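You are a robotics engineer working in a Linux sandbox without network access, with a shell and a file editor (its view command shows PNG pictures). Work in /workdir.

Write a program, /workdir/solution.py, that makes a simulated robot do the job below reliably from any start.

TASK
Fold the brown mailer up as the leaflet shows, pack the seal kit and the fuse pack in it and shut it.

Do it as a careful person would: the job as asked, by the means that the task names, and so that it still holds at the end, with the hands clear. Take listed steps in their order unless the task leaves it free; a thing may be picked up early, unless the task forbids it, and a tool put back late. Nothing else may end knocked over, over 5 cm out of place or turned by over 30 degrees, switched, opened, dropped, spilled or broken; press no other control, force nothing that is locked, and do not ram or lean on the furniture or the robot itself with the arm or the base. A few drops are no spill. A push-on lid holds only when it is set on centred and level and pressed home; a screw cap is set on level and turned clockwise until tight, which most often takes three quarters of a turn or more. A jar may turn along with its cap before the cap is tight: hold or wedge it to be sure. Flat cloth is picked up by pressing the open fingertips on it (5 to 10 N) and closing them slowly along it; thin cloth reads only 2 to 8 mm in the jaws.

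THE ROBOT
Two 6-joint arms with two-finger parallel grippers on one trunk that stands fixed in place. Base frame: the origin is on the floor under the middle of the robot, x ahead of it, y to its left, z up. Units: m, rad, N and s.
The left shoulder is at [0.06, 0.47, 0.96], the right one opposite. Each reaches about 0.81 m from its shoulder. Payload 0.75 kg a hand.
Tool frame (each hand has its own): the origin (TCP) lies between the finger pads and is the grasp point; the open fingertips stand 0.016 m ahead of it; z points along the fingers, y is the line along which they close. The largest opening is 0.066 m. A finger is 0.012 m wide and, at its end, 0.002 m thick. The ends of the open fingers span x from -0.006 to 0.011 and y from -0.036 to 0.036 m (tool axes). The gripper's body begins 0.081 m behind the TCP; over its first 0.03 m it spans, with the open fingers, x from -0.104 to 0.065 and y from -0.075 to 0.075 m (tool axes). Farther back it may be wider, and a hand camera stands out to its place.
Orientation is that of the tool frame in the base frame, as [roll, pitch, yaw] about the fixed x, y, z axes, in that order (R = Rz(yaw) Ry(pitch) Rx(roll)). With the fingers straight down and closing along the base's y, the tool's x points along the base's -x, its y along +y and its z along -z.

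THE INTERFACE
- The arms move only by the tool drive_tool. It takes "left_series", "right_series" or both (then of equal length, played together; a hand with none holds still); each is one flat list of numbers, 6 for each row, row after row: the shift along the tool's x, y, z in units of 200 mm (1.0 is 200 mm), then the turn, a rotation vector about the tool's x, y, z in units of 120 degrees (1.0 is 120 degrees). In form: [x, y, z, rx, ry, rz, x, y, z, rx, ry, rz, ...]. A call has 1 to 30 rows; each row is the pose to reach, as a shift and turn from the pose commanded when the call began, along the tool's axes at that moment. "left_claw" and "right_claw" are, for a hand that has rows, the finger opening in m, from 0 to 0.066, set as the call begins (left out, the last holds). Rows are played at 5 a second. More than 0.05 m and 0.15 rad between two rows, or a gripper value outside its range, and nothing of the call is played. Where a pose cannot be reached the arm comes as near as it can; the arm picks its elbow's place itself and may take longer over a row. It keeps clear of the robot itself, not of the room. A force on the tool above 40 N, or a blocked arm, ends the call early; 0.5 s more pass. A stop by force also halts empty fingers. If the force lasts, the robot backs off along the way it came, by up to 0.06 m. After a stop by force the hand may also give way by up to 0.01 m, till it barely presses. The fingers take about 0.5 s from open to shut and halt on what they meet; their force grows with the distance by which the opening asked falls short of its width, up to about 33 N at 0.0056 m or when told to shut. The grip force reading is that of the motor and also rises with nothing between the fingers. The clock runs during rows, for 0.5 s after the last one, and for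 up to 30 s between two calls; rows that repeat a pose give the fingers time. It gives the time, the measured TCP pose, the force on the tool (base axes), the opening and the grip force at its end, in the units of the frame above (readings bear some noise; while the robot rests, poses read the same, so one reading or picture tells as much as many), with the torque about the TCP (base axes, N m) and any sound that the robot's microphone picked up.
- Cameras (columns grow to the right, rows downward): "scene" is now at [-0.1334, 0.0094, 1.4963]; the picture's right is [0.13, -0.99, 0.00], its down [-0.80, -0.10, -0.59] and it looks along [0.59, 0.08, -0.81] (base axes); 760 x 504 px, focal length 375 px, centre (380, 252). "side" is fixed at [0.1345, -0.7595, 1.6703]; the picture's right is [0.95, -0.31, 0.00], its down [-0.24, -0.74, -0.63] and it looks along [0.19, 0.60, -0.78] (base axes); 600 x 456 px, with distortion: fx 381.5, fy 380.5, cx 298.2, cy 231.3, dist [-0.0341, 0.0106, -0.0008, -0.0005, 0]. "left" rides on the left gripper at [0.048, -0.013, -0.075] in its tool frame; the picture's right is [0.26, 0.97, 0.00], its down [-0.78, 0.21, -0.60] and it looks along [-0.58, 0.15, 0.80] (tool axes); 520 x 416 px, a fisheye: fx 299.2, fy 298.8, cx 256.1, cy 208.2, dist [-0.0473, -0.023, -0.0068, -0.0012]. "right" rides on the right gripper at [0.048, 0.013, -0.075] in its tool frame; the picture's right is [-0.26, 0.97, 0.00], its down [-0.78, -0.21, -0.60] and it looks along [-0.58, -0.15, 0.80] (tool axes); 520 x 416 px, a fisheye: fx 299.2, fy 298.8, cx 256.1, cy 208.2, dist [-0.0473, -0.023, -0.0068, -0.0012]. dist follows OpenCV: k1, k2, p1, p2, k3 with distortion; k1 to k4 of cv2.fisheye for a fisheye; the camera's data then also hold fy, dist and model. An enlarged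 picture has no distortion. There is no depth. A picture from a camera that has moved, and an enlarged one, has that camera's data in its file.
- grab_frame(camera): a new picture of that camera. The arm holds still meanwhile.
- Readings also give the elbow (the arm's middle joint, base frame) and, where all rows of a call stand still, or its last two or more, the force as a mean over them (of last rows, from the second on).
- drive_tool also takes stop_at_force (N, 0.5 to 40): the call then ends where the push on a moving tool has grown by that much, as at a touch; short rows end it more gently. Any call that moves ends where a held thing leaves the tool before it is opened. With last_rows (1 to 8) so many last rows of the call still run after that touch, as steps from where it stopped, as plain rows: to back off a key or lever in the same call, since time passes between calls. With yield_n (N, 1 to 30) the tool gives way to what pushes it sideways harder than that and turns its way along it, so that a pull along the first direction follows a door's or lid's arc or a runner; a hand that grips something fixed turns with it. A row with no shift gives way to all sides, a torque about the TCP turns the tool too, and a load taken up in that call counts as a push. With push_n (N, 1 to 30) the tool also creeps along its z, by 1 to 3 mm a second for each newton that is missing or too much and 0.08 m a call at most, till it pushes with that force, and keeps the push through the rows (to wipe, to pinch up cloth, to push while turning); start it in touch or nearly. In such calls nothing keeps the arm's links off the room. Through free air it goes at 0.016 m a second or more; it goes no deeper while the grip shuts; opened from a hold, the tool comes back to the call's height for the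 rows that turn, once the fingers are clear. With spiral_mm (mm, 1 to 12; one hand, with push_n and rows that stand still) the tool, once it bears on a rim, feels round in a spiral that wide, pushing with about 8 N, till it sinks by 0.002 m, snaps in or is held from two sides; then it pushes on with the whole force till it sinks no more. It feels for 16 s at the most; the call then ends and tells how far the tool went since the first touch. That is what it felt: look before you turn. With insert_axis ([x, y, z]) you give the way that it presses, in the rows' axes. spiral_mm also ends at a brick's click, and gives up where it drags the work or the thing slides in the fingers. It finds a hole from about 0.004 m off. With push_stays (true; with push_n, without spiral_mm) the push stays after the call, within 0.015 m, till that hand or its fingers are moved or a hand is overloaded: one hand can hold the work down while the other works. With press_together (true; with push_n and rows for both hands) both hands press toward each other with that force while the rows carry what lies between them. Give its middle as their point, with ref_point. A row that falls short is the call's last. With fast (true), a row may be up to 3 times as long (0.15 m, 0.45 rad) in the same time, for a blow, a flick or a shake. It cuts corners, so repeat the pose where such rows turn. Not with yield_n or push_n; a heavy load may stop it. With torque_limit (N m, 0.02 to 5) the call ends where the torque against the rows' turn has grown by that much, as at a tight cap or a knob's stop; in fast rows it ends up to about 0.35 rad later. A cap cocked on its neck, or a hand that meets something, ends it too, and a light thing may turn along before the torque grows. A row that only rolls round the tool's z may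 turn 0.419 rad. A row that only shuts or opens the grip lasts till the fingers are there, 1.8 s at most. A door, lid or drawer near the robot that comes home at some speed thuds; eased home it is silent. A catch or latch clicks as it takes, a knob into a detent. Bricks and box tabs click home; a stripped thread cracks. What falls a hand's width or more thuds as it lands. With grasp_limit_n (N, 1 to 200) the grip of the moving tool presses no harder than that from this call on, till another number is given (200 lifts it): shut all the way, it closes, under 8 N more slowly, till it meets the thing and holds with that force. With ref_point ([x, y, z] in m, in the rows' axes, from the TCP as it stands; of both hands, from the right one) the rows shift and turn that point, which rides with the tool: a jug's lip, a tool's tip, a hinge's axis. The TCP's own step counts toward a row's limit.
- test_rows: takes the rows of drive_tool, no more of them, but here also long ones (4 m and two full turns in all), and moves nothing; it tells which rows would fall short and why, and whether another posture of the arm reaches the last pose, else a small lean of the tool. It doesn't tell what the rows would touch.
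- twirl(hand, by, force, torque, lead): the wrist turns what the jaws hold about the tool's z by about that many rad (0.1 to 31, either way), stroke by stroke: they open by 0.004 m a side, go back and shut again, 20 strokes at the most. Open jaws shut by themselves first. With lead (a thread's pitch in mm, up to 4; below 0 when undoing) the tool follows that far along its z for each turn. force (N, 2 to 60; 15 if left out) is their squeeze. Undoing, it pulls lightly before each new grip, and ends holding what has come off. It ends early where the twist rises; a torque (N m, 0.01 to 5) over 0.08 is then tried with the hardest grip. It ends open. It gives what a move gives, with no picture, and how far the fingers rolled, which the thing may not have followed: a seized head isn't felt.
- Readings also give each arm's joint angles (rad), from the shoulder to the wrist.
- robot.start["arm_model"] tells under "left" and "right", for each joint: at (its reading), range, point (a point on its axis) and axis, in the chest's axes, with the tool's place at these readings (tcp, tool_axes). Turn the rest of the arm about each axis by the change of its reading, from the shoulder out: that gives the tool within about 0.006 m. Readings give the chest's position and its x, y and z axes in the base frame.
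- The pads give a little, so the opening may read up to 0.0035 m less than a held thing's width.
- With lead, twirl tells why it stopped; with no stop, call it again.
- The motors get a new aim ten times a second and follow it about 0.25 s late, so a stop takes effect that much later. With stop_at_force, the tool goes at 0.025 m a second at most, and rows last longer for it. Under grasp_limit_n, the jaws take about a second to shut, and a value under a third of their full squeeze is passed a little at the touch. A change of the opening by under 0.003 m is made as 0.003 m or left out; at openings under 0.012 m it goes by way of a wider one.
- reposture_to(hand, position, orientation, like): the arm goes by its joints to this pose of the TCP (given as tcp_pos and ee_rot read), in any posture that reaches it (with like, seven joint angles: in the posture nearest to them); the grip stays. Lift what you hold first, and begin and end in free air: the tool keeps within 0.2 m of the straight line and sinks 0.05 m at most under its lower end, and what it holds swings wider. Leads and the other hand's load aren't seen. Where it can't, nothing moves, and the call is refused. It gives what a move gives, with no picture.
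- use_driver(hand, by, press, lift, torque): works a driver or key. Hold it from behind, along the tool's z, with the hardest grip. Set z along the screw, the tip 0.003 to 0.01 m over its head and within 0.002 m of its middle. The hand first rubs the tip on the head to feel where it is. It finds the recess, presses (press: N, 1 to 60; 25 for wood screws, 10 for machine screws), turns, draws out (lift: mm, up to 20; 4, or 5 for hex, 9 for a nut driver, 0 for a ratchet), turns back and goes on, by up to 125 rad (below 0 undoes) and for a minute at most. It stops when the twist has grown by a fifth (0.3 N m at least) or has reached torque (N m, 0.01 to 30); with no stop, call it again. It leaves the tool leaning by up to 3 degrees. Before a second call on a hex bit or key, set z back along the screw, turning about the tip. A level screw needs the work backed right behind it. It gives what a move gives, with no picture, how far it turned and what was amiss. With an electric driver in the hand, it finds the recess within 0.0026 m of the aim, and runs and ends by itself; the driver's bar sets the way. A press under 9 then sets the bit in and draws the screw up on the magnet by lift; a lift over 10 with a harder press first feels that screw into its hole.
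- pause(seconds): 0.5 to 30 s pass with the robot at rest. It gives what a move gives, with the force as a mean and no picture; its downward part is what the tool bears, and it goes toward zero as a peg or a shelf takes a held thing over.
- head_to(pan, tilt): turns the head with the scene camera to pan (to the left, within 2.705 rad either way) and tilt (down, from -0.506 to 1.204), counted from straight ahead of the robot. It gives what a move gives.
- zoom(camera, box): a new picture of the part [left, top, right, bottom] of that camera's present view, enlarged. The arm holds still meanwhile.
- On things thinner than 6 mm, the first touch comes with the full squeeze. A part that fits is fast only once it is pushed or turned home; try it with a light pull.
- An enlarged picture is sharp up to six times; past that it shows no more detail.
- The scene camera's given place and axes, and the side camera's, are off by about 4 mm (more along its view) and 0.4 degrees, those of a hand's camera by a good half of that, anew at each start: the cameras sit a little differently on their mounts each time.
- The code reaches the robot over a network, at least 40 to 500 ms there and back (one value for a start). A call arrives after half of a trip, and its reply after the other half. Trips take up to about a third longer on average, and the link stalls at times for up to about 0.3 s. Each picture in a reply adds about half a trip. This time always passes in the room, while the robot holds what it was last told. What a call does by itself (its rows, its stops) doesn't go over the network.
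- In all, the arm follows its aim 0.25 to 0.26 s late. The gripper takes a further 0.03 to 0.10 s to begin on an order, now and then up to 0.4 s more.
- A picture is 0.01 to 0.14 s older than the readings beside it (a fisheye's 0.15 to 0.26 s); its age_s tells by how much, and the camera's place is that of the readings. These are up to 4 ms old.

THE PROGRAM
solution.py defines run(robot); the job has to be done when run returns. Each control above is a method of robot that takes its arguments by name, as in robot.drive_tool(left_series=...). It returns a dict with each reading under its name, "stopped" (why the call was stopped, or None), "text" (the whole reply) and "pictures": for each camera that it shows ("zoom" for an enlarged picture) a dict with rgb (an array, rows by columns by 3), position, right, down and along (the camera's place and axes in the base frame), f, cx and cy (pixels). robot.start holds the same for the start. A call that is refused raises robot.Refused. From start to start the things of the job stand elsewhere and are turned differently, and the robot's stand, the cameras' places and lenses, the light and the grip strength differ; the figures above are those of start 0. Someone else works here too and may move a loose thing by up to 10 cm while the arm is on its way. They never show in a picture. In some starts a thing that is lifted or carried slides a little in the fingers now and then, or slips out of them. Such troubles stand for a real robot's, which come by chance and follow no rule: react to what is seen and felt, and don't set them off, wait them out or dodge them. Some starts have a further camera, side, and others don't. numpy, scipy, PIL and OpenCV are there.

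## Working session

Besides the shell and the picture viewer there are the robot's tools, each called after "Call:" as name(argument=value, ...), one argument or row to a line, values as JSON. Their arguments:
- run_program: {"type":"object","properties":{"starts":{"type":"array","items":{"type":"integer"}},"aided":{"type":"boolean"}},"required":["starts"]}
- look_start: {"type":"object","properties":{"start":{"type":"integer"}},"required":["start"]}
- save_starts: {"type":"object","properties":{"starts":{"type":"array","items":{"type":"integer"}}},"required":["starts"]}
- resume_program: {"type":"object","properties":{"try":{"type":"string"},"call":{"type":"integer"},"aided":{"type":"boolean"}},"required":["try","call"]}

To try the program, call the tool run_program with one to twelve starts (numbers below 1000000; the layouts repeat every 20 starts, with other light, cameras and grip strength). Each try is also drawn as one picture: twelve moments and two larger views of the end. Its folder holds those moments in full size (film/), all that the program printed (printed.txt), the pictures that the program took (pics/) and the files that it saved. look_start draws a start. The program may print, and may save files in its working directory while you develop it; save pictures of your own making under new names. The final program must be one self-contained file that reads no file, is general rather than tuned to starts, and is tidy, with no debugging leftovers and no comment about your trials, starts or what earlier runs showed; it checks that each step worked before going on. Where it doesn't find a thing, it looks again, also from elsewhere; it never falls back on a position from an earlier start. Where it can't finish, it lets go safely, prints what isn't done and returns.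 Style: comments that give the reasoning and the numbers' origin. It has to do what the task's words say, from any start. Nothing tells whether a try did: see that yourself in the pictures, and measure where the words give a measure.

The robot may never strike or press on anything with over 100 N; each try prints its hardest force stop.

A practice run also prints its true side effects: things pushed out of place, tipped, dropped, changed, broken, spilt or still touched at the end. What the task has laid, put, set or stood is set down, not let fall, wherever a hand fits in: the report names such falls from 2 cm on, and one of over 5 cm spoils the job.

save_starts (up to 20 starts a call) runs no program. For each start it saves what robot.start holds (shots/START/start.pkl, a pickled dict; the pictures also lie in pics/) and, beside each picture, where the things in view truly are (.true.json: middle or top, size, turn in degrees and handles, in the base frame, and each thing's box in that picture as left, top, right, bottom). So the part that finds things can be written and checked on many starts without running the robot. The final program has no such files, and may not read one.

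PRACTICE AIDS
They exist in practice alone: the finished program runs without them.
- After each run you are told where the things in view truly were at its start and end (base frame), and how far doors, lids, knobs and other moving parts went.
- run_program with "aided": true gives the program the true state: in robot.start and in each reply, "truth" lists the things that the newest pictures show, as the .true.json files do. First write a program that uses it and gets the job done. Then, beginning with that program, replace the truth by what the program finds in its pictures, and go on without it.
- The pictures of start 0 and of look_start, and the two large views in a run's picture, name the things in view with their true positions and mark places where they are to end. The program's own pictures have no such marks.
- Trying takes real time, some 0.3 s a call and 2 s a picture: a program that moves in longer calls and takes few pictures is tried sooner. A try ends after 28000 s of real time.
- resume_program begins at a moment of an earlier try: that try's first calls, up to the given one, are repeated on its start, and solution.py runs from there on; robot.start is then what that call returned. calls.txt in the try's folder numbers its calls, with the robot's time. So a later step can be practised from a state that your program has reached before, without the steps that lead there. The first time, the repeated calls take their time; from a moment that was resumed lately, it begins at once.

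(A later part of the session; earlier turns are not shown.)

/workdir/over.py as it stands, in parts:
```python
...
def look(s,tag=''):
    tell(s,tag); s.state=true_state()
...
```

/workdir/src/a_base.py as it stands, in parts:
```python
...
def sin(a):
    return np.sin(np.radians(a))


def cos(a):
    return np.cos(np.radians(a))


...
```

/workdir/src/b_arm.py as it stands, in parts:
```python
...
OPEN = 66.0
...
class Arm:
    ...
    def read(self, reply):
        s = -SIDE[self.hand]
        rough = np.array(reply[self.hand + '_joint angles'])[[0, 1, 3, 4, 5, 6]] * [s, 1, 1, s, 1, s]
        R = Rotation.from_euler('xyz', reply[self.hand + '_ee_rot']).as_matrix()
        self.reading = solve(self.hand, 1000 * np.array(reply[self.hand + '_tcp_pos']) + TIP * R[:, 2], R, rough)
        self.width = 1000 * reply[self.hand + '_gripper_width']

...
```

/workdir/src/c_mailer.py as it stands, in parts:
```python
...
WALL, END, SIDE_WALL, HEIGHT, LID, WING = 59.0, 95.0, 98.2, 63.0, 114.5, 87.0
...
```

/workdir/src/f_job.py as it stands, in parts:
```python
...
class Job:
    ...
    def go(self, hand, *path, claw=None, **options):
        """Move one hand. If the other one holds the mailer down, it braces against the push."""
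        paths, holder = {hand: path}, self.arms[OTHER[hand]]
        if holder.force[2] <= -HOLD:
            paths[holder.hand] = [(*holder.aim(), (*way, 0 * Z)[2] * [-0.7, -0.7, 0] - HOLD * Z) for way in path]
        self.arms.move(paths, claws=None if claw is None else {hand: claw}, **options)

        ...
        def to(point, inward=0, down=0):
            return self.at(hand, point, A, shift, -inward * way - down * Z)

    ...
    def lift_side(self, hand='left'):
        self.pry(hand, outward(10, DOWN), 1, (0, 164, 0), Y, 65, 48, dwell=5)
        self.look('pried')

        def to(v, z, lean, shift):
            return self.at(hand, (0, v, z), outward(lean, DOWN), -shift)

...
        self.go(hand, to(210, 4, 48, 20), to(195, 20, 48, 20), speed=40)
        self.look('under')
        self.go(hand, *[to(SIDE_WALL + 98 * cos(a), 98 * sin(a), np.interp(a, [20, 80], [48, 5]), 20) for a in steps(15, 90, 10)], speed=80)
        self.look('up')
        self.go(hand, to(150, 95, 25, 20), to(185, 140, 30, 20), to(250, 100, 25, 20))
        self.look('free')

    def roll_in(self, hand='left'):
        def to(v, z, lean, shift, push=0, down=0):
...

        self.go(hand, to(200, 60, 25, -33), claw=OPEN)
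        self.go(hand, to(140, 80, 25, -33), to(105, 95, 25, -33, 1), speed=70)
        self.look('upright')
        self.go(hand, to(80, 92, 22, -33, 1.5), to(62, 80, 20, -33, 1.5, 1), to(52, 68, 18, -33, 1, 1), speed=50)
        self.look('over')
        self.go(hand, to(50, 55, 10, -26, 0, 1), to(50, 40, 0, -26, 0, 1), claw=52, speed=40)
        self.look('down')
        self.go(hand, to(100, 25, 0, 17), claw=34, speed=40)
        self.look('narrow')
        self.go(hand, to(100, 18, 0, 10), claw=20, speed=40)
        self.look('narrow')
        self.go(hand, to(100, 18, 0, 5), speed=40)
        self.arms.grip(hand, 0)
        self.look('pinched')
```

View /workdir/tmp/a.png

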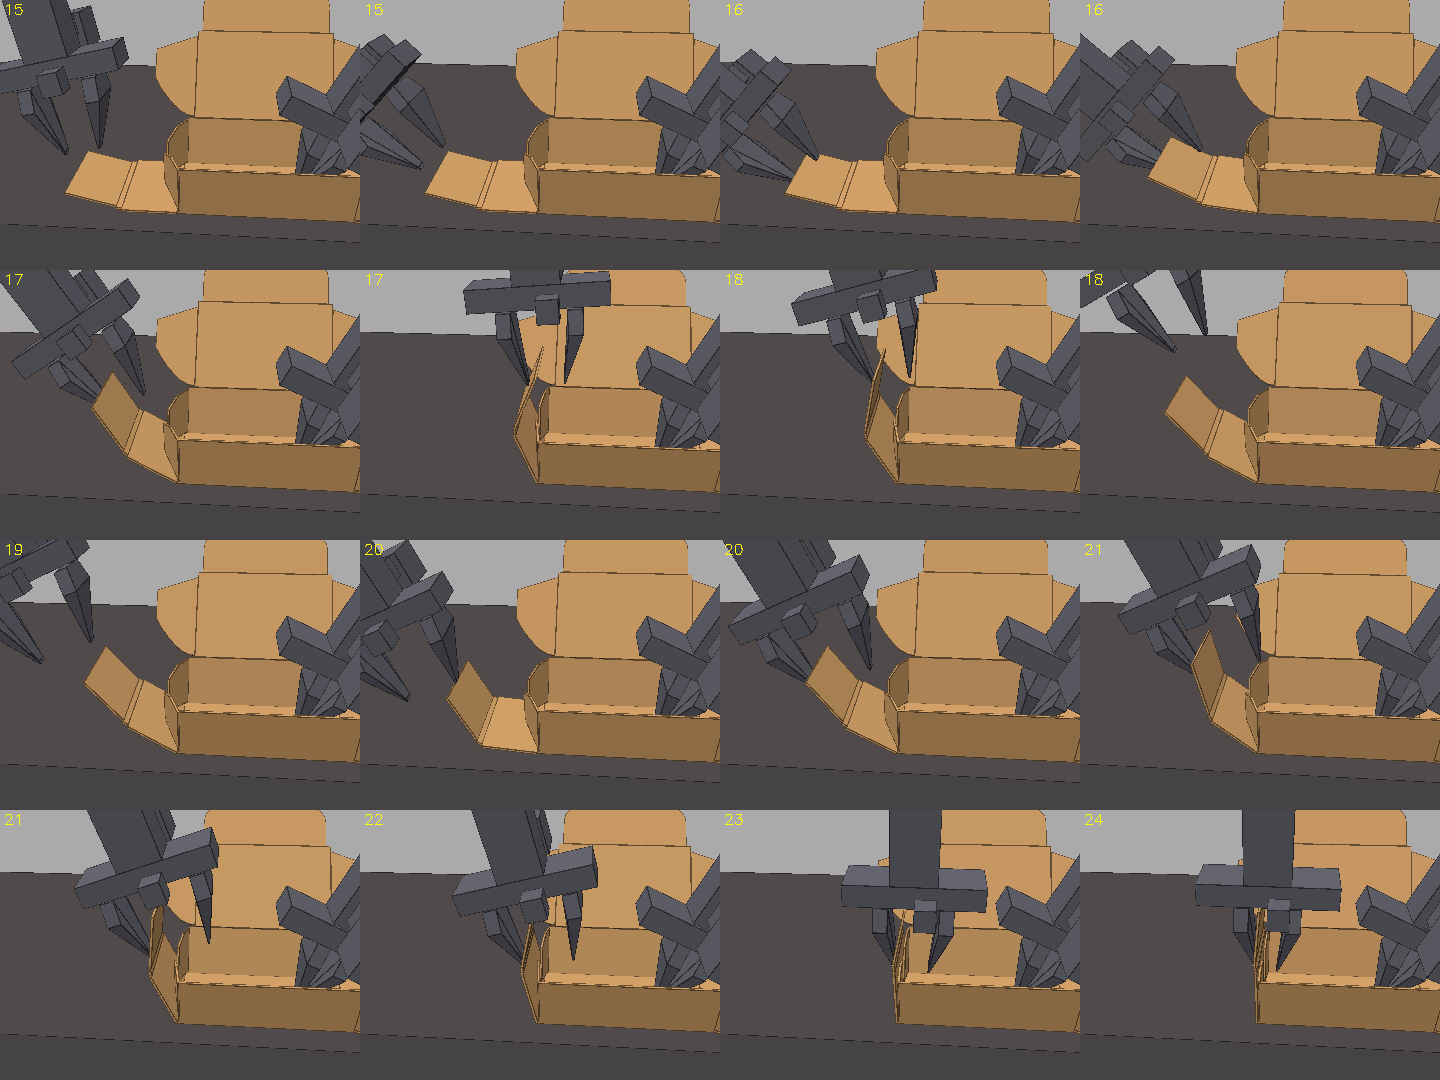

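```bash
cd /workdir && python - <<'E'
s=open('/workdir/src/f_job.py').read()
a=s.index("        self.go(hand, *[to(SIDE_WALL + 98"); b=s.index("    def roll_in")
s=s[:a]+'''        self.go(hand, *[to(SIDE_WALL + r * cos(a), r * sin(a), lean, 20)
                        for a, r, lean in ((25, 88, 45), (45, 75, 32), (65, 62, 18), (80, 56, 6), (90, 56, 0))], speed=80, dwell=10)
        self.look('up')
        self.go(hand, to(125, 55, 15, 20), to(160, 110, 25, 20), to(200, 120, 25, 20), to(250, 90, 25, 20))
        self.look('free')

'''+s[b:]
s=s.replace('''        self.go(hand, to(200, 60, 25, -33), claw=OPEN)
        self.go(hand, to(140, 80, 25, -33), to(105, 95, 25, -33, 1), speed=70)
''','''        self.go(hand, to(205, 50, 30, -33), claw=OPEN)
        self.go(hand, to(150, 55, 30, -33), to(120, 75, 30, -33, 1), to(100, 84, 25, -33, 1.5), speed=70)
''').replace("to(80, 92, 22, -33, 1.5), to(62, 80,","to(80, 86, 22, -33, 1.5), to(62, 78,")
open('/workdir/src/f_job.py','w').write(s)
E
python loc.py 6 f hold1 fold_ears lift_side roll_in -v 185,25,420,18,60,16,70,100 | tail -n +8
```

```text
16 48s under 403 1 0.0 | lfe=66 lo=8 lt=6 li=15  w 40 0 e 1 4
17 53s up 403 1 0.0 | front=75 back=76 lfe=88 lbe=88 lo=85 lt=3 li=13  w 40 0 e 7 4
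18 56s free 403 1 0.0 | back=78 lfe=70 lbe=71 lo=38  w 40 0 e 0 4
20 60s upright 403 1 0.0 | back=76 lfe=88 lbe=88 lo=85 lt=12 li=17  w 66 0 e 1 4
21 62s over 403 1 0.0 | lo=88 lt=51 li=43  w 66 0 e 1 4
22 64s down 403 1 0.0 | lt=63 li=62  w 52 0 e 2 4
23 65s narrow 403 1 0.0 | lt=60 li=87  w 34 0 e 6 4
24 67s narrow 403 0 0.0 | front=78 back=78 li=104  w 21 0 e 8 4
26 69s pinched 403 1 0.0 | front=81 back=81 lt=77  w 8 0 e 6 4
real 5s
```

View /workdir/tmp/a.png

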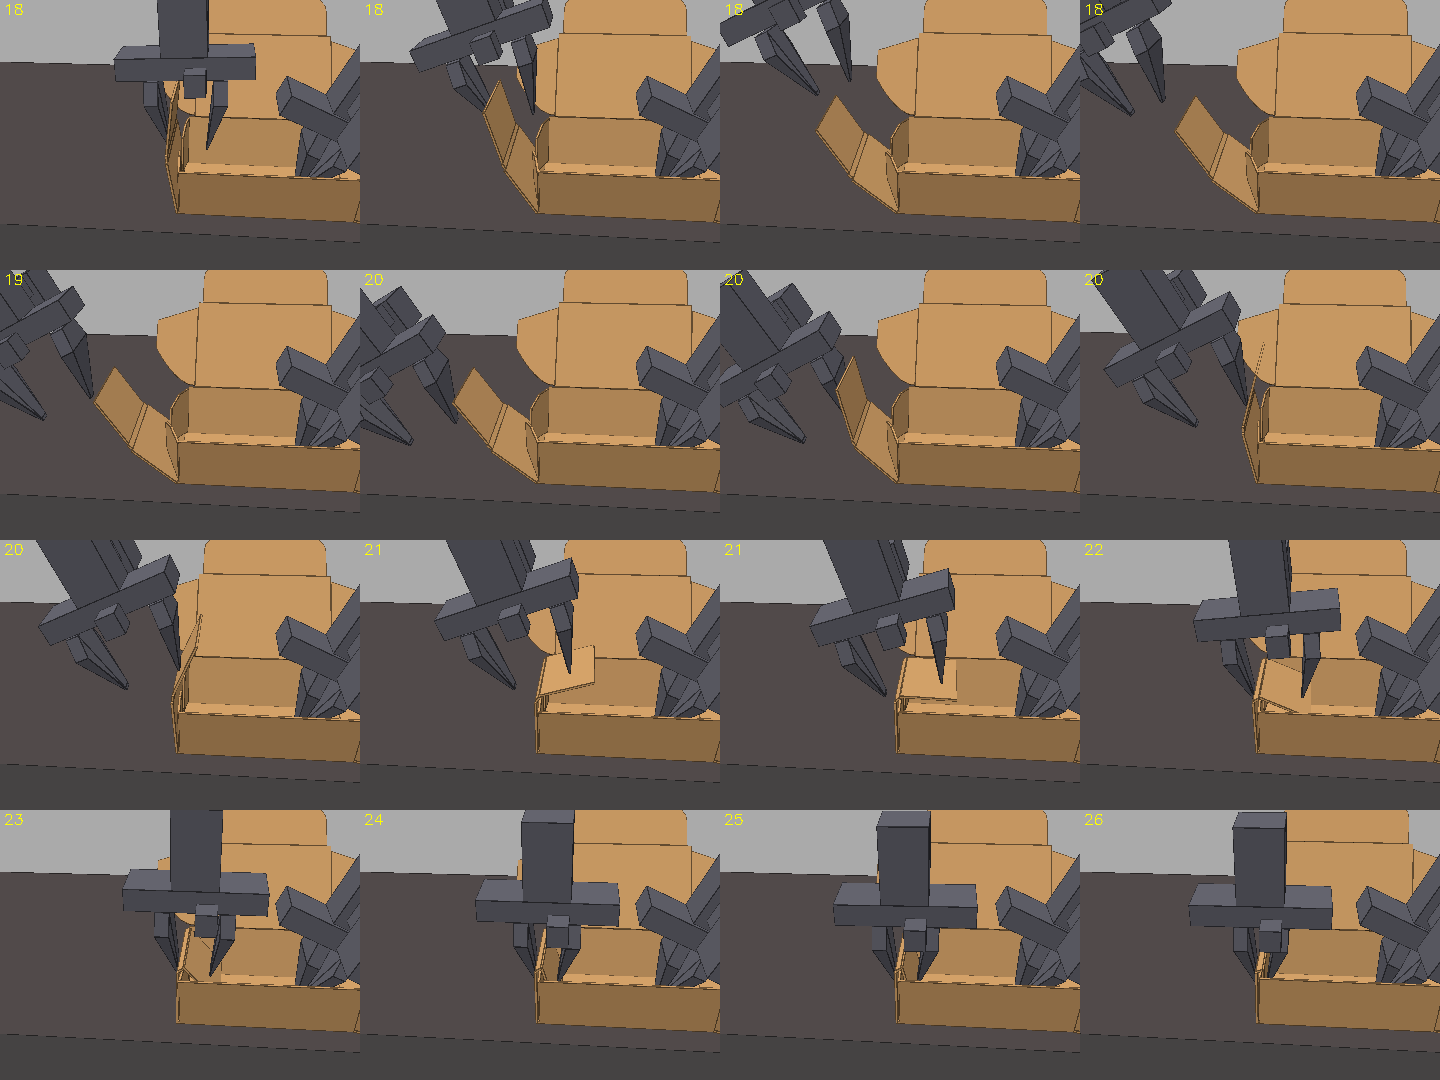

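```bash
cd /workdir && ls && cat src/a_base.py src/b_arm.py
```

```text
dev.py
dry.py
e1.py
e2.py
err.py
fit0.py
ident.py
kin.py
last.sh
lib0.py
lib1.py
loc.py
mont.py
over.py
pics
real.py
runs
setst.py
shots
sim.py
solution.py
src
start0
tmp
"""Fold the brown mailer as the leaflet shows, pack the seal kit and the fuse pack, and shut it."""
import cv2
import numpy as np
from scipy.spatial.transform import Rotation

# Lengths are in mm and angles in degrees throughout, except for joint angles (rad) and for what
# goes to or comes from the robot (m, rad).
TABLE = 740.0
SIDE = {'left': 1, 'right': -1}
OTHER = {'left': 'right', 'right': 'left'}
X, Y, Z = np.eye(3)


class Failed(Exception):
    """A step that cannot be finished."""


def sin(a):
    return np.sin(np.radians(a))


def cos(a):
    return np.cos(np.radians(a))


def unit(v):
    v = np.asarray(v, float)
    return v / (np.linalg.norm(v, axis=-1, keepdims=True) + 1e-12)


def rot(axis, angle):
    """Rotation matrix about a unit axis."""
    x, y, z = axis
    K = np.array([[0, -z, y], [z, 0, -x], [-y, x, 0]])
    return np.eye(3) + sin(angle) * K + (1 - cos(angle)) * K @ K


def steps(first, last, most):
    """Evenly spaced values from first to last, at most so far apart."""
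    return np.linspace(first, last, int(np.ceil(abs(last - first) / most)) + 1)


# ---------------------------------------------------------------------------------------------
# The arms
# ---------------------------------------------------------------------------------------------
# Link lengths as in robot.start["arm_model"]. Poses are those of the point between the
# fingertips, which stands TIP ahead of the TCP, since all folding is done with the very tips.
UPPER_X, UPPER_Z, FOREARM, HAND, TIP = 59.55, 300.0, 300.0, 216.0, 16.0
Q_MIN = np.array([-3.05, -1.81, 0.27, -3.05, -1.83, -3.05])
Q_MAX = np.array([3.05, 1.21, 3.05, 3.05, 2.18, 3.05])
OPEN = 66.0
ROWS_PER_S = 5
DOWN = np.diag([-1.0, 1.0, -1.0])
# The joints, identified from command minus reading: the lag from dry friction (rad), the sag
# (rad for each mm of the hand's lever about the joint) and the stiffness (N mm/rad).
FRICTION = np.array([2.7, 14.0, 6.0, 2.5, 3.0, 2.5]) * 1e-3
SAG = np.array([0, 41, 27, 65, 35, 0]) * 1e-6
STIFFNESS = np.array([65, 250, 250, 40, 55, 20]) * 1e3


def shoulder(hand):
    return np.array([60.0, 470.0 * SIDE[hand], 960.0])


def chain(hand, q):
    """Fingertip position, tool axes, and each joint's axis and a point on it."""
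    a = np.degrees(q)
    waist = rot(Z, a[0])
    elbow = shoulder(hand) + waist @ rot(Y, a[1]) @ [UPPER_X, 0, UPPER_Z]
    fore = waist @ rot(Y, a[1] + a[2]) @ rot(Z, a[3])
    wrist = elbow + FOREARM * fore[:, 2]
    R = fore @ rot(Y, a[4]) @ rot(Z, a[5])
    axes = np.array([Z, waist[:, 1], waist[:, 1], fore[:, 2], fore[:, 1], R[:, 2]])
    points = np.array([shoulder(hand), shoulder(hand), elbow, wrist, wrist, wrist])
    return wrist + HAND * R[:, 2], R, axes, points


def solve(hand, p, R, near=None):
    """Joint angles for a pose, elbow up; with near, the wrist posture closest to those angles."""
    d = p - HAND * R[:, 2] - shoulder(hand)
    upper, bent, reach = np.hypot(UPPER_X, UPPER_Z), np.arctan2(UPPER_X, UPPER_Z), np.linalg.norm(d)
    rise = np.arccos(np.clip((upper**2 + reach**2 - FOREARM**2) / (2 * upper * reach), -1, 1))
    bend = np.arccos(np.clip((reach**2 - upper**2 - FOREARM**2) / (2 * upper * FOREARM), -1, 1))
    arm = [np.arctan2(d[1], d[0]), np.arctan2(np.hypot(d[0], d[1]), d[2]) - rise - bent, bend + bent]
    M = (rot(Z, np.degrees(arm[0])) @ rot(Y, np.degrees(arm[1] + arm[2]))).T @ R
    both = [np.array(arm + [np.arctan2(s * M[1, 2], s * M[0, 2]), s * np.arccos(np.clip(M[2, 2], -1, 1)),
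                            np.arctan2(s * M[2, 1], -s * M[2, 0])]) for s in (1, -1)]
    if near is None:
        return both[0]
    return near + min(((q - near + np.pi) % (2 * np.pi) - np.pi for q in both), key=lambda d: abs(d).sum())


def step_between(hand, first, last):
    """The TCP's shift and turn from one set of joint angles to another, in the first one's tool axes."""
    (p0, R0), (p, R) = chain(hand, first)[:2], chain(hand, last)[:2]
    return (p - p0 - TIP * (R[:, 2] - R0[:, 2])) @ R0, Rotation.from_matrix(R0.T @ R).as_rotvec(degrees=True)


class Arm:
    """One arm's state. True joint angles are the readings plus a constant offset."""

    def __init__(self, hand, reply):
        self.hand = hand
        self.offset = np.zeros(6)
        self.sense = np.zeros(6)
        self.read(reply)
        self.adopt(self.reading)

    def read(self, reply):
        s = -SIDE[self.hand]
        rough = np.array(reply[self.hand + '_joint angles'])[[0, 1, 3, 4, 5, 6]] * [s, 1, 1, s, 1, s]
        R = Rotation.from_euler('xyz', reply[self.hand + '_ee_rot']).as_matrix()
        self.reading = solve(self.hand, 1000 * np.array(reply[self.hand + '_tcp_pos']) + TIP * R[:, 2], R, rough)
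        self.width = 1000 * reply[self.hand + '_gripper_width']

    def adopt(self, command):
        """Take over a command that the robot has set by itself."""
        self.command, self.goal, self.force = command, self.reading, np.zeros(3)

    def pose(self):
        return chain(self.hand, self.reading + self.offset)[:2]

    def aim(self):
        return chain(self.hand, self.goal + self.offset)[:2]

    def lead(self, q, force):
        """The command that brings the soft joints to q and has the fingertips push with a force."""
        self.sense = np.clip(self.sense + (q - self.goal) / 0.001, -1, 1)
        self.goal, self.force = q, force
        tip, R, axes, points = chain(self.hand, q)
        lever = np.cross(axes, points[3] + 100 * R[:, 2] - points)[:, 2]
        return q + SAG * lever + FRICTION * self.sense + np.cross(axes, tip - points) @ force / STIFFNESS


class Arms:
    """Moves the fingertips through true poses, making up for offsets, friction and sag."""

    def __init__(self, robot):
        self.robot = robot
        self.arm = {hand: Arm(hand, robot.start) for hand in SIDE}

    def __getitem__(self, hand):
        return self.arm[hand]

    def note(self, reply):
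        for arm in self.arm.values():
            arm.read(reply)
        return reply

    def wait(self, seconds):
        self.note(self.robot.pause(seconds=seconds))

    def reposture(self, hand, p, R):
        """Go to a pose by the robot's own path; this also makes its command known exactly."""
        q, s = solve(hand, p, R), -SIDE[hand]
        self.note(self.robot.reposture_to(
            hand=hand, position=((p - TIP * R[:, 2]) / 1000).tolist(),
            orientation=Rotation.from_matrix(R).as_euler('xyz').tolist(),
            like=np.insert(q * [s, 1, 1, s, 1, s], 2, 0).tolist()))
        self.arm[hand].adopt(q)

    def plan(self, paths, speed, swing):
        """Rows of (joint angles, force) for each hand, through its waypoints (p, R[, force])."""
        rows = {hand: [(self.arm[hand].goal, self.arm[hand].force)] for hand in paths}
        count = max(map(len, paths.values()))
        for i in range(count):
            legs, n = {}, 1
            for hand, path in paths.items():
                offset = self.arm[hand].offset
                p, R, force = (*path[min(i, len(path) - 1)], np.zeros(3))[:3]
                q0, force0 = rows[hand][-1]
                p0, R0 = chain(hand, q0 + offset)[:2]
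                turn, dq = Rotation.from_matrix(R0.T @ R).as_rotvec(), solve(hand, p, R) - offset - q0
                legs[hand] = p0, p - p0, R0, turn, q0, dq, force0, force - force0
                n = max(n, np.linalg.norm(p - p0) * ROWS_PER_S / speed, np.linalg.norm(force - force0) / 6,
                        abs(dq).max() / 0.25 if i in swing else np.linalg.norm(turn) / 0.12)
            n = int(np.ceil(n - 1e-3))
            times = [(k + 1) / n for k in range(n)]
            if i == count - 1 and speed > 45:
                times[-1:] = [1 - 0.25 / n, 1]  # ease in, or the soft joints overshoot
            for hand, (p0, dp, R0, turn, q0, dq, force0, dforce) in legs.items():
                offset = self.arm[hand].offset
                for t in times:
                    R = R0 @ Rotation.from_rotvec(turn * t).as_matrix()
                    q = q0 + dq * t if i in swing else solve(hand, p0 + dp * t, R, rows[hand][-1][0] + offset) - offset
                    if (q < Q_MIN).any() or (q > Q_MAX).any():
                        raise Failed('a pose is out of the %s arm\'s reach' % hand + str((i, q.round(2))))
                    rows[hand].append((q, force0 + dforce * t))
        return {hand: r[1:] for hand, r in rows.items()}

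    def move(self, paths, speed=120, swing=(), claws=None, dwell=0, **options):
        """Follow the waypoints in straight lines; the legs listed in swing go by the joints."""
        rows = self.plan(paths, speed, swing)
        commands = [{hand: self.arm[hand].command for hand in rows}]
        for row in zip(*(r + r[-1:] * dwell for r in rows.values())):
            last, new = commands[-1], {hand: self.arm[hand].lead(*step) for hand, step in zip(rows, row)}
            # A row may go 50 mm and 8.6 degrees, a fast one farther.
            size = np.max([np.linalg.norm(step_between(hand, last[hand], new[hand]), axis=1) for hand in rows], axis=0)
            parts = steps(0, 1, 1 / max(1, *size / ((80, 18) if swing else (48, 8))))[1:]
            commands += [{hand: last[hand] + t * (new[hand] - last[hand]) for hand in rows} for t in parts]
        for first in range(1, len(commands), 30):
            call = dict(options, fast=bool(swing), **{hand + '_claw': w / 1000 for hand, w in (claws or {}).items()})
            for hand in rows:
                series = [step_between(hand, self.arm[hand].command, c[hand]) for c in commands[first:first + 30]]
                call[hand + '_series'] = (np.array(series) / [[200], [120]]).ravel().tolist()
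                self.arm[hand].command = commands[first:first + 30][-1][hand]
            reply = self.note(self.robot.drive_tool(**call))
            if reply['stopped']:
                for arm in self.arm.values():
                    arm.adopt(arm.reading)
                raise Failed(reply['stopped'])
            if any('out of reach' in key for key in reply):
                raise Failed('an arm fell short of its pose')

    def grip(self, hand, width, **options):
        """Set the opening with the hand at rest."""
        self.move({hand: [(*self.arm[hand].aim(), self.arm[hand].force)]}, claws={hand: width}, **options)

    def insist(self, hand, most):
        """Push harder, with at most so many N, till the fingertips are where they were sent."""
        arm = self.arm[hand]
        for _ in range(3):
            p, R, axes, points = chain(hand, arm.goal + arm.offset)
            miss, lever = p - arm.pose()[0], np.cross(axes, p - points)
            if np.linalg.norm(miss) < 2:
                break
            force = arm.force + np.linalg.solve(lever.T / STIFFNESS @ lever, miss)
            self.move({hand: [(p, R, force * min(1, most / np.linalg.norm(force)))]}, dwell=1)
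```

```bash
cd /workdir && cat src/c_mailer.py src/f_job.py
```

```text
# ---------------------------------------------------------------------------------------------
# The mailer
# ---------------------------------------------------------------------------------------------
# Its frame: u from the middle of the floor toward the lid, v to the left, w up from the table.
# The panels were measured on rectified pictures of the flat blank. Each has its parent, the way
# it points when flat, its crease's distance from the middle, and its outline, whose last side is
# the crease. A fold angle is 0 when flat and 90 in the finished box.
THICK = 2.8
WALL, END, SIDE_WALL, HEIGHT, LID, WING = 59.0, 95.0, 98.2, 63.0, 114.5, 87.0
EAR_OUTLINE = [(62, 95), (62, 146), (66, 150), (104, 150), (117.5, 125), (120, 95)]
WING_OUTLINE = [(123.5, 87), (125, 96), (130, 106), (138, 115), (148, 124), (160, 133), (173, 140.5),
                (211, 140.5), (229.5, 87)]
TUCK_HALF = [(236.5, 81.5), (270.5, 81.5), (279, 80), (286, 75), (291, 68), (292.5, 59.5)]


def blank_panels():
    def band(u0, u1, v):
        return [(u0, v), (u1, v), (u1, -v), (u0, -v)]

    panels = {'floor': (None, X, 0, band(-WALL, WALL, SIDE_WALL)),
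              'front': ('floor', -X, WALL, band(-WALL, -122, END)),
              'back': ('floor', X, WALL, band(WALL, 122, END)),
              'lid': ('back', X, 122, band(122, 236.5, WING)),
              'tuck': ('lid', X, 236.5, TUCK_HALF + [(u, -v) for u, v in TUCK_HALF[::-1]])}
    for side, s in SIDE.items():
        for name, parent, outline in (
                ('front ear', 'front', [(-u, v) for u, v in EAR_OUTLINE]),
                ('back ear', 'back', EAR_OUTLINE),
                ('wing', 'lid', WING_OUTLINE),
                ('outer', 'floor', np.fliplr(band(SIDE_WALL, 161.3, 60.5))),
                ('top', side + ' outer', np.fliplr(band(161.3, 168.1, 56.5))),
                ('inner', side + ' top', [(56, 168.1), (53.5, 229), (-53.5, 229), (-56, 168.1)])):
            panels[side + ' ' + name] = (parent, s * Y, outline[0][1], np.array(outline) * [1, s])
    return {name: (parent, way, crease, np.array(outline, float))
            for name, (parent, way, crease, outline) in panels.items()}


PANELS = blank_panels()


def spring(name, angle):
    """The moment (N mm) with which a fresh crease resists; about 45 % of a fold is elastic."""
    outline = PANELS[name][3]
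    return np.linalg.norm(outline[0] - outline[-1]) * np.radians(0.45 * angle + 7)


def placements(state):
    """For each panel, the rotation and shift that take its flat (u, v, w) to the base frame."""
    placed = {'floor': (rot(Z, state['yaw']), np.array([state['x'], state['y'], TABLE]))}
    for name, (parent, way, crease, _) in PANELS.items():
        if parent:
            R, t = placed[parent]
            fold, pivot = rot((way[1], -way[0], 0), state[name]), way * crease + Z * THICK / 2
            placed[name] = R @ fold, t + R @ (pivot - fold @ pivot)
    return placed


# ---------------------------------------------------------------------------------------------
# The job
# ---------------------------------------------------------------------------------------------
# Hand poses are written for the left hand in the mailer's frame and mirrored for the right.
# In DOWN the jaws close along v and the gripper's bulky side faces the lid; in TURNED it faces
# the robot.
TURNED = rot(Z, 180) @ DOWN
SLANT = rot(Z, 50) @ DOWN
ACROSS = rot(Z, 90) @ DOWN
WAY = {'back': 1, 'front': -1}
FACING = {'back': TURNED, 'front': DOWN}
HOLD = 17
# Where the mailer is folded: both arms reach all round it, clear of the deck and the leaflet.
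FIRST_PLACE = {'x': 298.0, 'y': 0.0, 'yaw': 0.0}
WORK_PLACE = {'x': 410.0, 'y': 0.0, 'yaw': 0.0}


def outward(angle, A=TURNED):
    """The attitude A with the hand's body leaning out to its own side."""
    return rot(X, -angle) @ A


def nearward(angle, A=DOWN):
    """The attitude A with the hand's body leaning toward the robot."""
    return rot(Y, -angle) @ A


class Job:
    def __init__(self, robot):
        self.robot = robot
        self.arms = Arms(robot)
        self.state = {}

    def at(self, hand, point, A, shift=0, force=(0, 0, 0), state=None):
        """A waypoint; the middle between the fingertips is shifted from the point along the jaws."""
        state, mirror = state or self.state, np.diag([1, SIDE[hand], 1])
        F = rot(Z, state['yaw']) @ mirror
        return F @ (point + A[:, 1] * shift) + [state['x'], state['y'], TABLE], F @ A @ mirror, F @ force

    def tip(self, hand, shift=0):
        """Where the point of such a waypoint has got to."""
        p, R = self.arms[hand].pose()
        p = p - R[:, 1] * shift * SIDE[hand] - [self.state['x'], self.state['y'], TABLE]
        return p @ rot(Z, self.state['yaw']) * [1, SIDE[hand], 1]

    def go(self, hand, *path, claw=None, **options):
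        """Move one hand. If the other one holds the mailer down, it braces against the push."""
        paths, holder = {hand: path}, self.arms[OTHER[hand]]
        if holder.force[2] <= -HOLD:
            paths[holder.hand] = [(*holder.aim(), (*way, 0 * Z)[2] * [-0.7, -0.7, 0] - HOLD * Z) for way in path]
        self.arms.move(paths, claws=None if claw is None else {hand: claw}, **options)

    def within_reach(self, hand, p, R):
        """R, leant toward the shoulder as far as is needed to reach p with the elbow well bent."""
        across = unit(np.cross(p - shoulder(hand), Z))
        for lean in range(0, 60, 2):
            leant = rot(across, lean) @ R
            if np.linalg.norm(p - HAND * leant[:, 2] - shoulder(hand)) < 575:
                break
        return leant

    def hold_down(self, hand, u, v, A):
        """Press the floor on the table with the shut fingertips."""
        p, R, _ = self.at(hand, (u, v, THICK + 2), A)
        R = self.within_reach(hand, p, R)
        self.go(hand, (p + 80 * Z, R), (p + 6 * Z, R), swing=[0], claw=0, speed=180)
        self.go(hand, (p + Z, R), (p, R, -HOLD * Z), speed=12)

    def withdraw(self, hand, back=0, up=0):
        """Draw back along the fingers, then go up."""
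        p, R = self.arms[hand].aim()
        p = p - back * R[:, 2]
        return [(p + min(up, 3) * Z, R), (p + up * Z, R)]

    def park(self, hand, back=0, up=0):
        way = self.withdraw(hand, back, up)
        self.go(hand, *way, (np.array([380, 290 * SIDE[hand], TABLE + 130]), way[-1][1]), speed=200)

    def pry(self, hand, A, finger, hinge, way, radius, angle, dwell=0):
        """Lift a flat flap by friction: push on its edge toward its crease and rise along its arc."""
        hinge, shift = np.array(hinge, float), -finger * OPEN / 2
        edge = hinge + way * radius

        def to(point, inward=0, down=0):
            return self.at(hand, point, A, shift, -inward * way - down * Z)

        self.go(hand, to(edge + 7 * way + 70 * Z), to(edge + 7 * way + 5 * Z), swing=[0], claw=OPEN, speed=180)
        self.go(hand, to(edge + 6 * way - Z, 0, 5), speed=12)
        edge[2] = self.tip(hand, shift)[2]
        self.go(hand, to(edge + 6 * way, 0, 1), to(edge, 1, 1), to(edge, 4, 1), to(edge, 8, 1), to(edge, 8, 4), speed=10)
        edge = self.tip(hand, shift)
        self.go(hand, *[to(edge + z * Z, 8) for z in (0, 0.3, 0.6, 1, 2)],
                *[to(edge + radius * (way * (cos(a) - 1) + Z * sin(a)), 8 * cos(a)) for a in steps(0, angle, 230 / radius)[1:]], speed=21, dwell=dwell)
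        reached = self.tip(hand, shift)
        self.tell('  z0 %.1f dz %.1f short %.1f' % (edge[2], reached[2] - edge[2], radius - np.hypot((reached - edge) @ way + radius, reached[2] - edge[2])))
        self.go(hand, to(edge + 15 * way + radius * sin(angle) * Z), speed=45)

    def slide_blank(self):
        """Clamp the flat blank between two fingertips at the ends of its back ears, and slide it."""
        def clamp(state, gap, height, squeeze=0, load=0):
            way = {}
            for hand in SIDE:
                point = (78, 150 + gap, height)
                p, _, force = self.at(hand, point, DOWN, force=(0, -squeeze, -load), state=state)
                R = self.at(hand, point, outward(8, DOWN), state=dict(state, yaw=state['yaw'] / 2))[1]
                R = self.within_reach(hand, p - SIDE[hand] * R[:, 1] * OPEN / 2, R)
                way[hand] = p - SIDE[hand] * R[:, 1] * OPEN / 2, R, force
            return way

        def both(*ways, **options):
            self.arms.move({hand: [way[hand] for way in ways] for hand in SIDE}, **options)

        path = [{k: self.state[k] + t * (FIRST_PLACE[k] - self.state[k]) for k in FIRST_PLACE} for t in steps(0, 1, 0.34)]
        both(clamp(path[0], 10, 80), clamp(path[0], 10, 7), swing=[0], claws={hand: OPEN for hand in SIDE}, speed=180)
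        both(clamp(path[0], 8, 0, 0, 1), clamp(path[0], 0, 0, 3, 1), clamp(path[0], 0, 0, 7, 1), speed=12)
        both(*[clamp(here, -0.5, 7, 7) for here in path], speed=44)
        both(clamp(FIRST_PLACE, 0, 5, 3), clamp(FIRST_PLACE, 10, 5), clamp(FIRST_PLACE, 12, 50), speed=60)

    def on_ear(self, hand, wall, angle, width=THICK, push=0, out=25, state=None):
        """Jaws round an ear, one fingertip behind the card, with its wall at an angle."""
        way = WAY[wall]
        tilt = np.interp(angle, [14, 30, 105, 148], [42, 30, -14, -28])
        rise = np.interp(angle, [14, 50, 75, 105, 148], [8, 36, 38, 36, 28])
        fold = rot(Y, -way * angle)
        A = fold @ rot(Z, -way * rise) @ outward(90 - tilt, FACING[wall])
        point = fold @ [way * 45, END + out * cos(tilt), out * sin(tilt) - THICK / 2]
        return self.at(hand, point + [way * WALL, 0, THICK / 2], A, way * width / 2, fold[:, 2] * push, state)

    def slide(self):
        self.slide_blank()
        self.look('slid')

    def take_ear(self, hand, wall):
        way = WAY[wall]
        self.pry(hand, outward(10, FACING[wall]), -way, (way * 80, END, 0), Y, 55, 35)
        self.look('pried')

        def ramp(u, v, w):
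            return self.at(hand, (way * u, v, w), outward(48, FACING[wall]), way * 20)

        self.go(hand, ramp(94, 175, 30), ramp(94, 160, 4), claw=40, swing=[0])
        self.go(hand, ramp(94, 140, 4), ramp(98, 124, 12), self.on_ear(hand, wall, 0, 40), speed=35)
        self.go(hand, self.on_ear(hand, wall, 0, 14), claw=14)
        self.go(hand, self.on_ear(hand, wall, 0))
        self.look('under')
        self.arms.grip(hand, 0)

    def overfold(self, hand, wall):
        self.go(hand, *[self.on_ear(hand, wall, a, push=spring(wall, a) / 38) for a in steps(14, 130, 12)], speed=60)
        self.tell('past')
        self.go(hand, self.on_ear(hand, wall, 140, push=8), self.on_ear(hand, wall, 150, push=11), speed=30)
        self.tell('pushed')
        self.arms.insist(hand, 17)
        self.tell('insisted')
        self.arms.wait(12)
        self.look('over')
        self.go(hand, *[self.on_ear(hand, wall, a, push=(a - 84) / 12) for a in steps(140, 84, 15)], speed=60)
        self.arms.grip(hand, 20)
        self.go(hand, self.on_ear(hand, wall, 84, out=85))

    def raise_back(self, hand='left'):
        holder = OTHER[hand]
        self.go(holder, self.at(holder, (40, 170, 120), outward(10)), swing=[0], speed=200)
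        self.hold_down(holder, -44, -35, outward(8))
        self.take_ear(hand, 'back')
        self.overfold(hand, 'back')
        self.look('back')

    def tow(self, hand='right'):
        A = nearward(20, TURNED)
        self.go(hand, *self.withdraw(hand, up=20), self.at(hand, (35, 0, 30), TURNED), self.at(hand, (46, 0, 14), A), claw=OPEN)
        self.go(hand, self.at(hand, (52, 0, 12), A), self.at(hand, (52, 0, 12), A, state=WORK_PLACE), speed=60)
        self.go(hand, *self.withdraw(hand, back=30))
        self.look('towed')

    def raise_front(self, hand='left'):
        holder = OTHER[hand]
        self.go(holder, self.at(holder, (-40, 220, 110), nearward(10)), self.at(holder, (0, 170, 100), outward(20)), swing=[0, 1], speed=200)
        self.hold_down(holder, 27, -25, nearward(8, outward(20)))
        self.go(hand, self.at(hand, (0, 230, 100), outward(10, rot(Z, -60) @ DOWN)), swing=[0], speed=200)
        self.take_ear(hand, 'front')
        self.overfold(hand, 'front')
        self.look('front')

    def fold_ears(self, hand='left'):
        """Push each ear round from outside with the shut fingertips."""
        A = outward(54, DOWN)
        self.go(hand, self.at(hand, (0, 290, 130), DOWN), swing=[0], speed=200)
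        for wall, way in (('back', 1), ('front', -1)):
            ear, tilt = '%s %s ear' % (hand, wall), rot(Y, way * (90 - self.state[wall]))

            def behind(angle, r=30, push=0):
                along, normal = tilt @ [-way * sin(angle), cos(angle), 0], tilt @ [-way * cos(angle), -sin(angle), 0]
                point = [way * WALL, END, 0] + tilt @ Z * 28 + r * along - np.interp(angle, [0, 90], [8, 3]) * normal
                return self.at(hand, point, A, force=normal * push)

            first = min(self.state[ear], 0) - 15
            self.go(hand, self.at(hand, (0, 200, 60), A), self.at(hand, (way * 90, 170, 32), A), swing=[0], claw=0, speed=180)
            self.go(hand, behind(first, 66), behind(first, 38), *[behind(a, 30, spring(ear, max(a, 0)) / 30) for a in steps(first, 128, 15)[1:]], speed=50, dwell=5)
            self.look('ear')
            self.go(hand, behind(90, 30, 0.5), behind(70, 45), behind(50, 75))
            self.look('left')

    def hold1(self):
        self.hold_down('right', 0, 40, nearward(4, outward(25)))

    def lift_side(self, hand='left'):
        self.pry(hand, outward(10, DOWN), 1, (0, 164, 0), Y, 65, 48, dwell=5)
        self.look('pried')

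        def to(v, z, lean, shift):
            return self.at(hand, (0, v, z), outward(lean, DOWN), -shift)

        self.go(hand, to(245, 25, 48, 20), to(238, 4, 48, 20), claw=40, swing=[0])
        self.go(hand, to(210, 4, 48, 20), to(195, 20, 48, 20), speed=40)
        self.look('under')
        self.go(hand, *[to(SIDE_WALL + r * cos(a), r * sin(a), lean, 20)
                        for a, r, lean in ((25, 88, 45), (45, 75, 32), (65, 62, 18), (80, 56, 6), (90, 56, 0))], speed=80, dwell=10)
        self.look('up')
        self.go(hand, to(125, 55, 15, 20), to(160, 110, 25, 20), to(200, 120, 25, 20), to(250, 90, 25, 20))
        self.look('free')

    def roll_in(self, hand='left'):
        def to(v, z, lean, shift, push=0, down=0):
            return self.at(hand, (-12, v, z), nearward(6, outward(lean, DOWN)), -shift, (0, -push, -down))

        self.go(hand, to(205, 50, 30, -33), claw=OPEN)
        self.go(hand, to(150, 55, 30, -33), to(120, 75, 30, -33, 1), to(100, 84, 25, -33, 1.5), speed=70)
        self.look('upright')
        self.go(hand, to(80, 86, 22, -33, 1.5), to(62, 78, 20, -33, 1.5, 1), to(52, 68, 18, -33, 1, 1), speed=50)
        self.look('over')
        self.go(hand, to(50, 55, 10, -26, 0, 1), to(50, 40, 0, -26, 0, 1), claw=52, speed=40)
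        self.look('down')
        self.go(hand, to(100, 25, 0, 17), claw=34, speed=40)
        self.look('narrow')
        self.go(hand, to(100, 18, 0, 10), claw=20, speed=40)
        self.look('narrow')
        self.go(hand, to(100, 18, 0, 5), speed=40)
        self.arms.grip(hand, 0)
        self.look('pinched')
```

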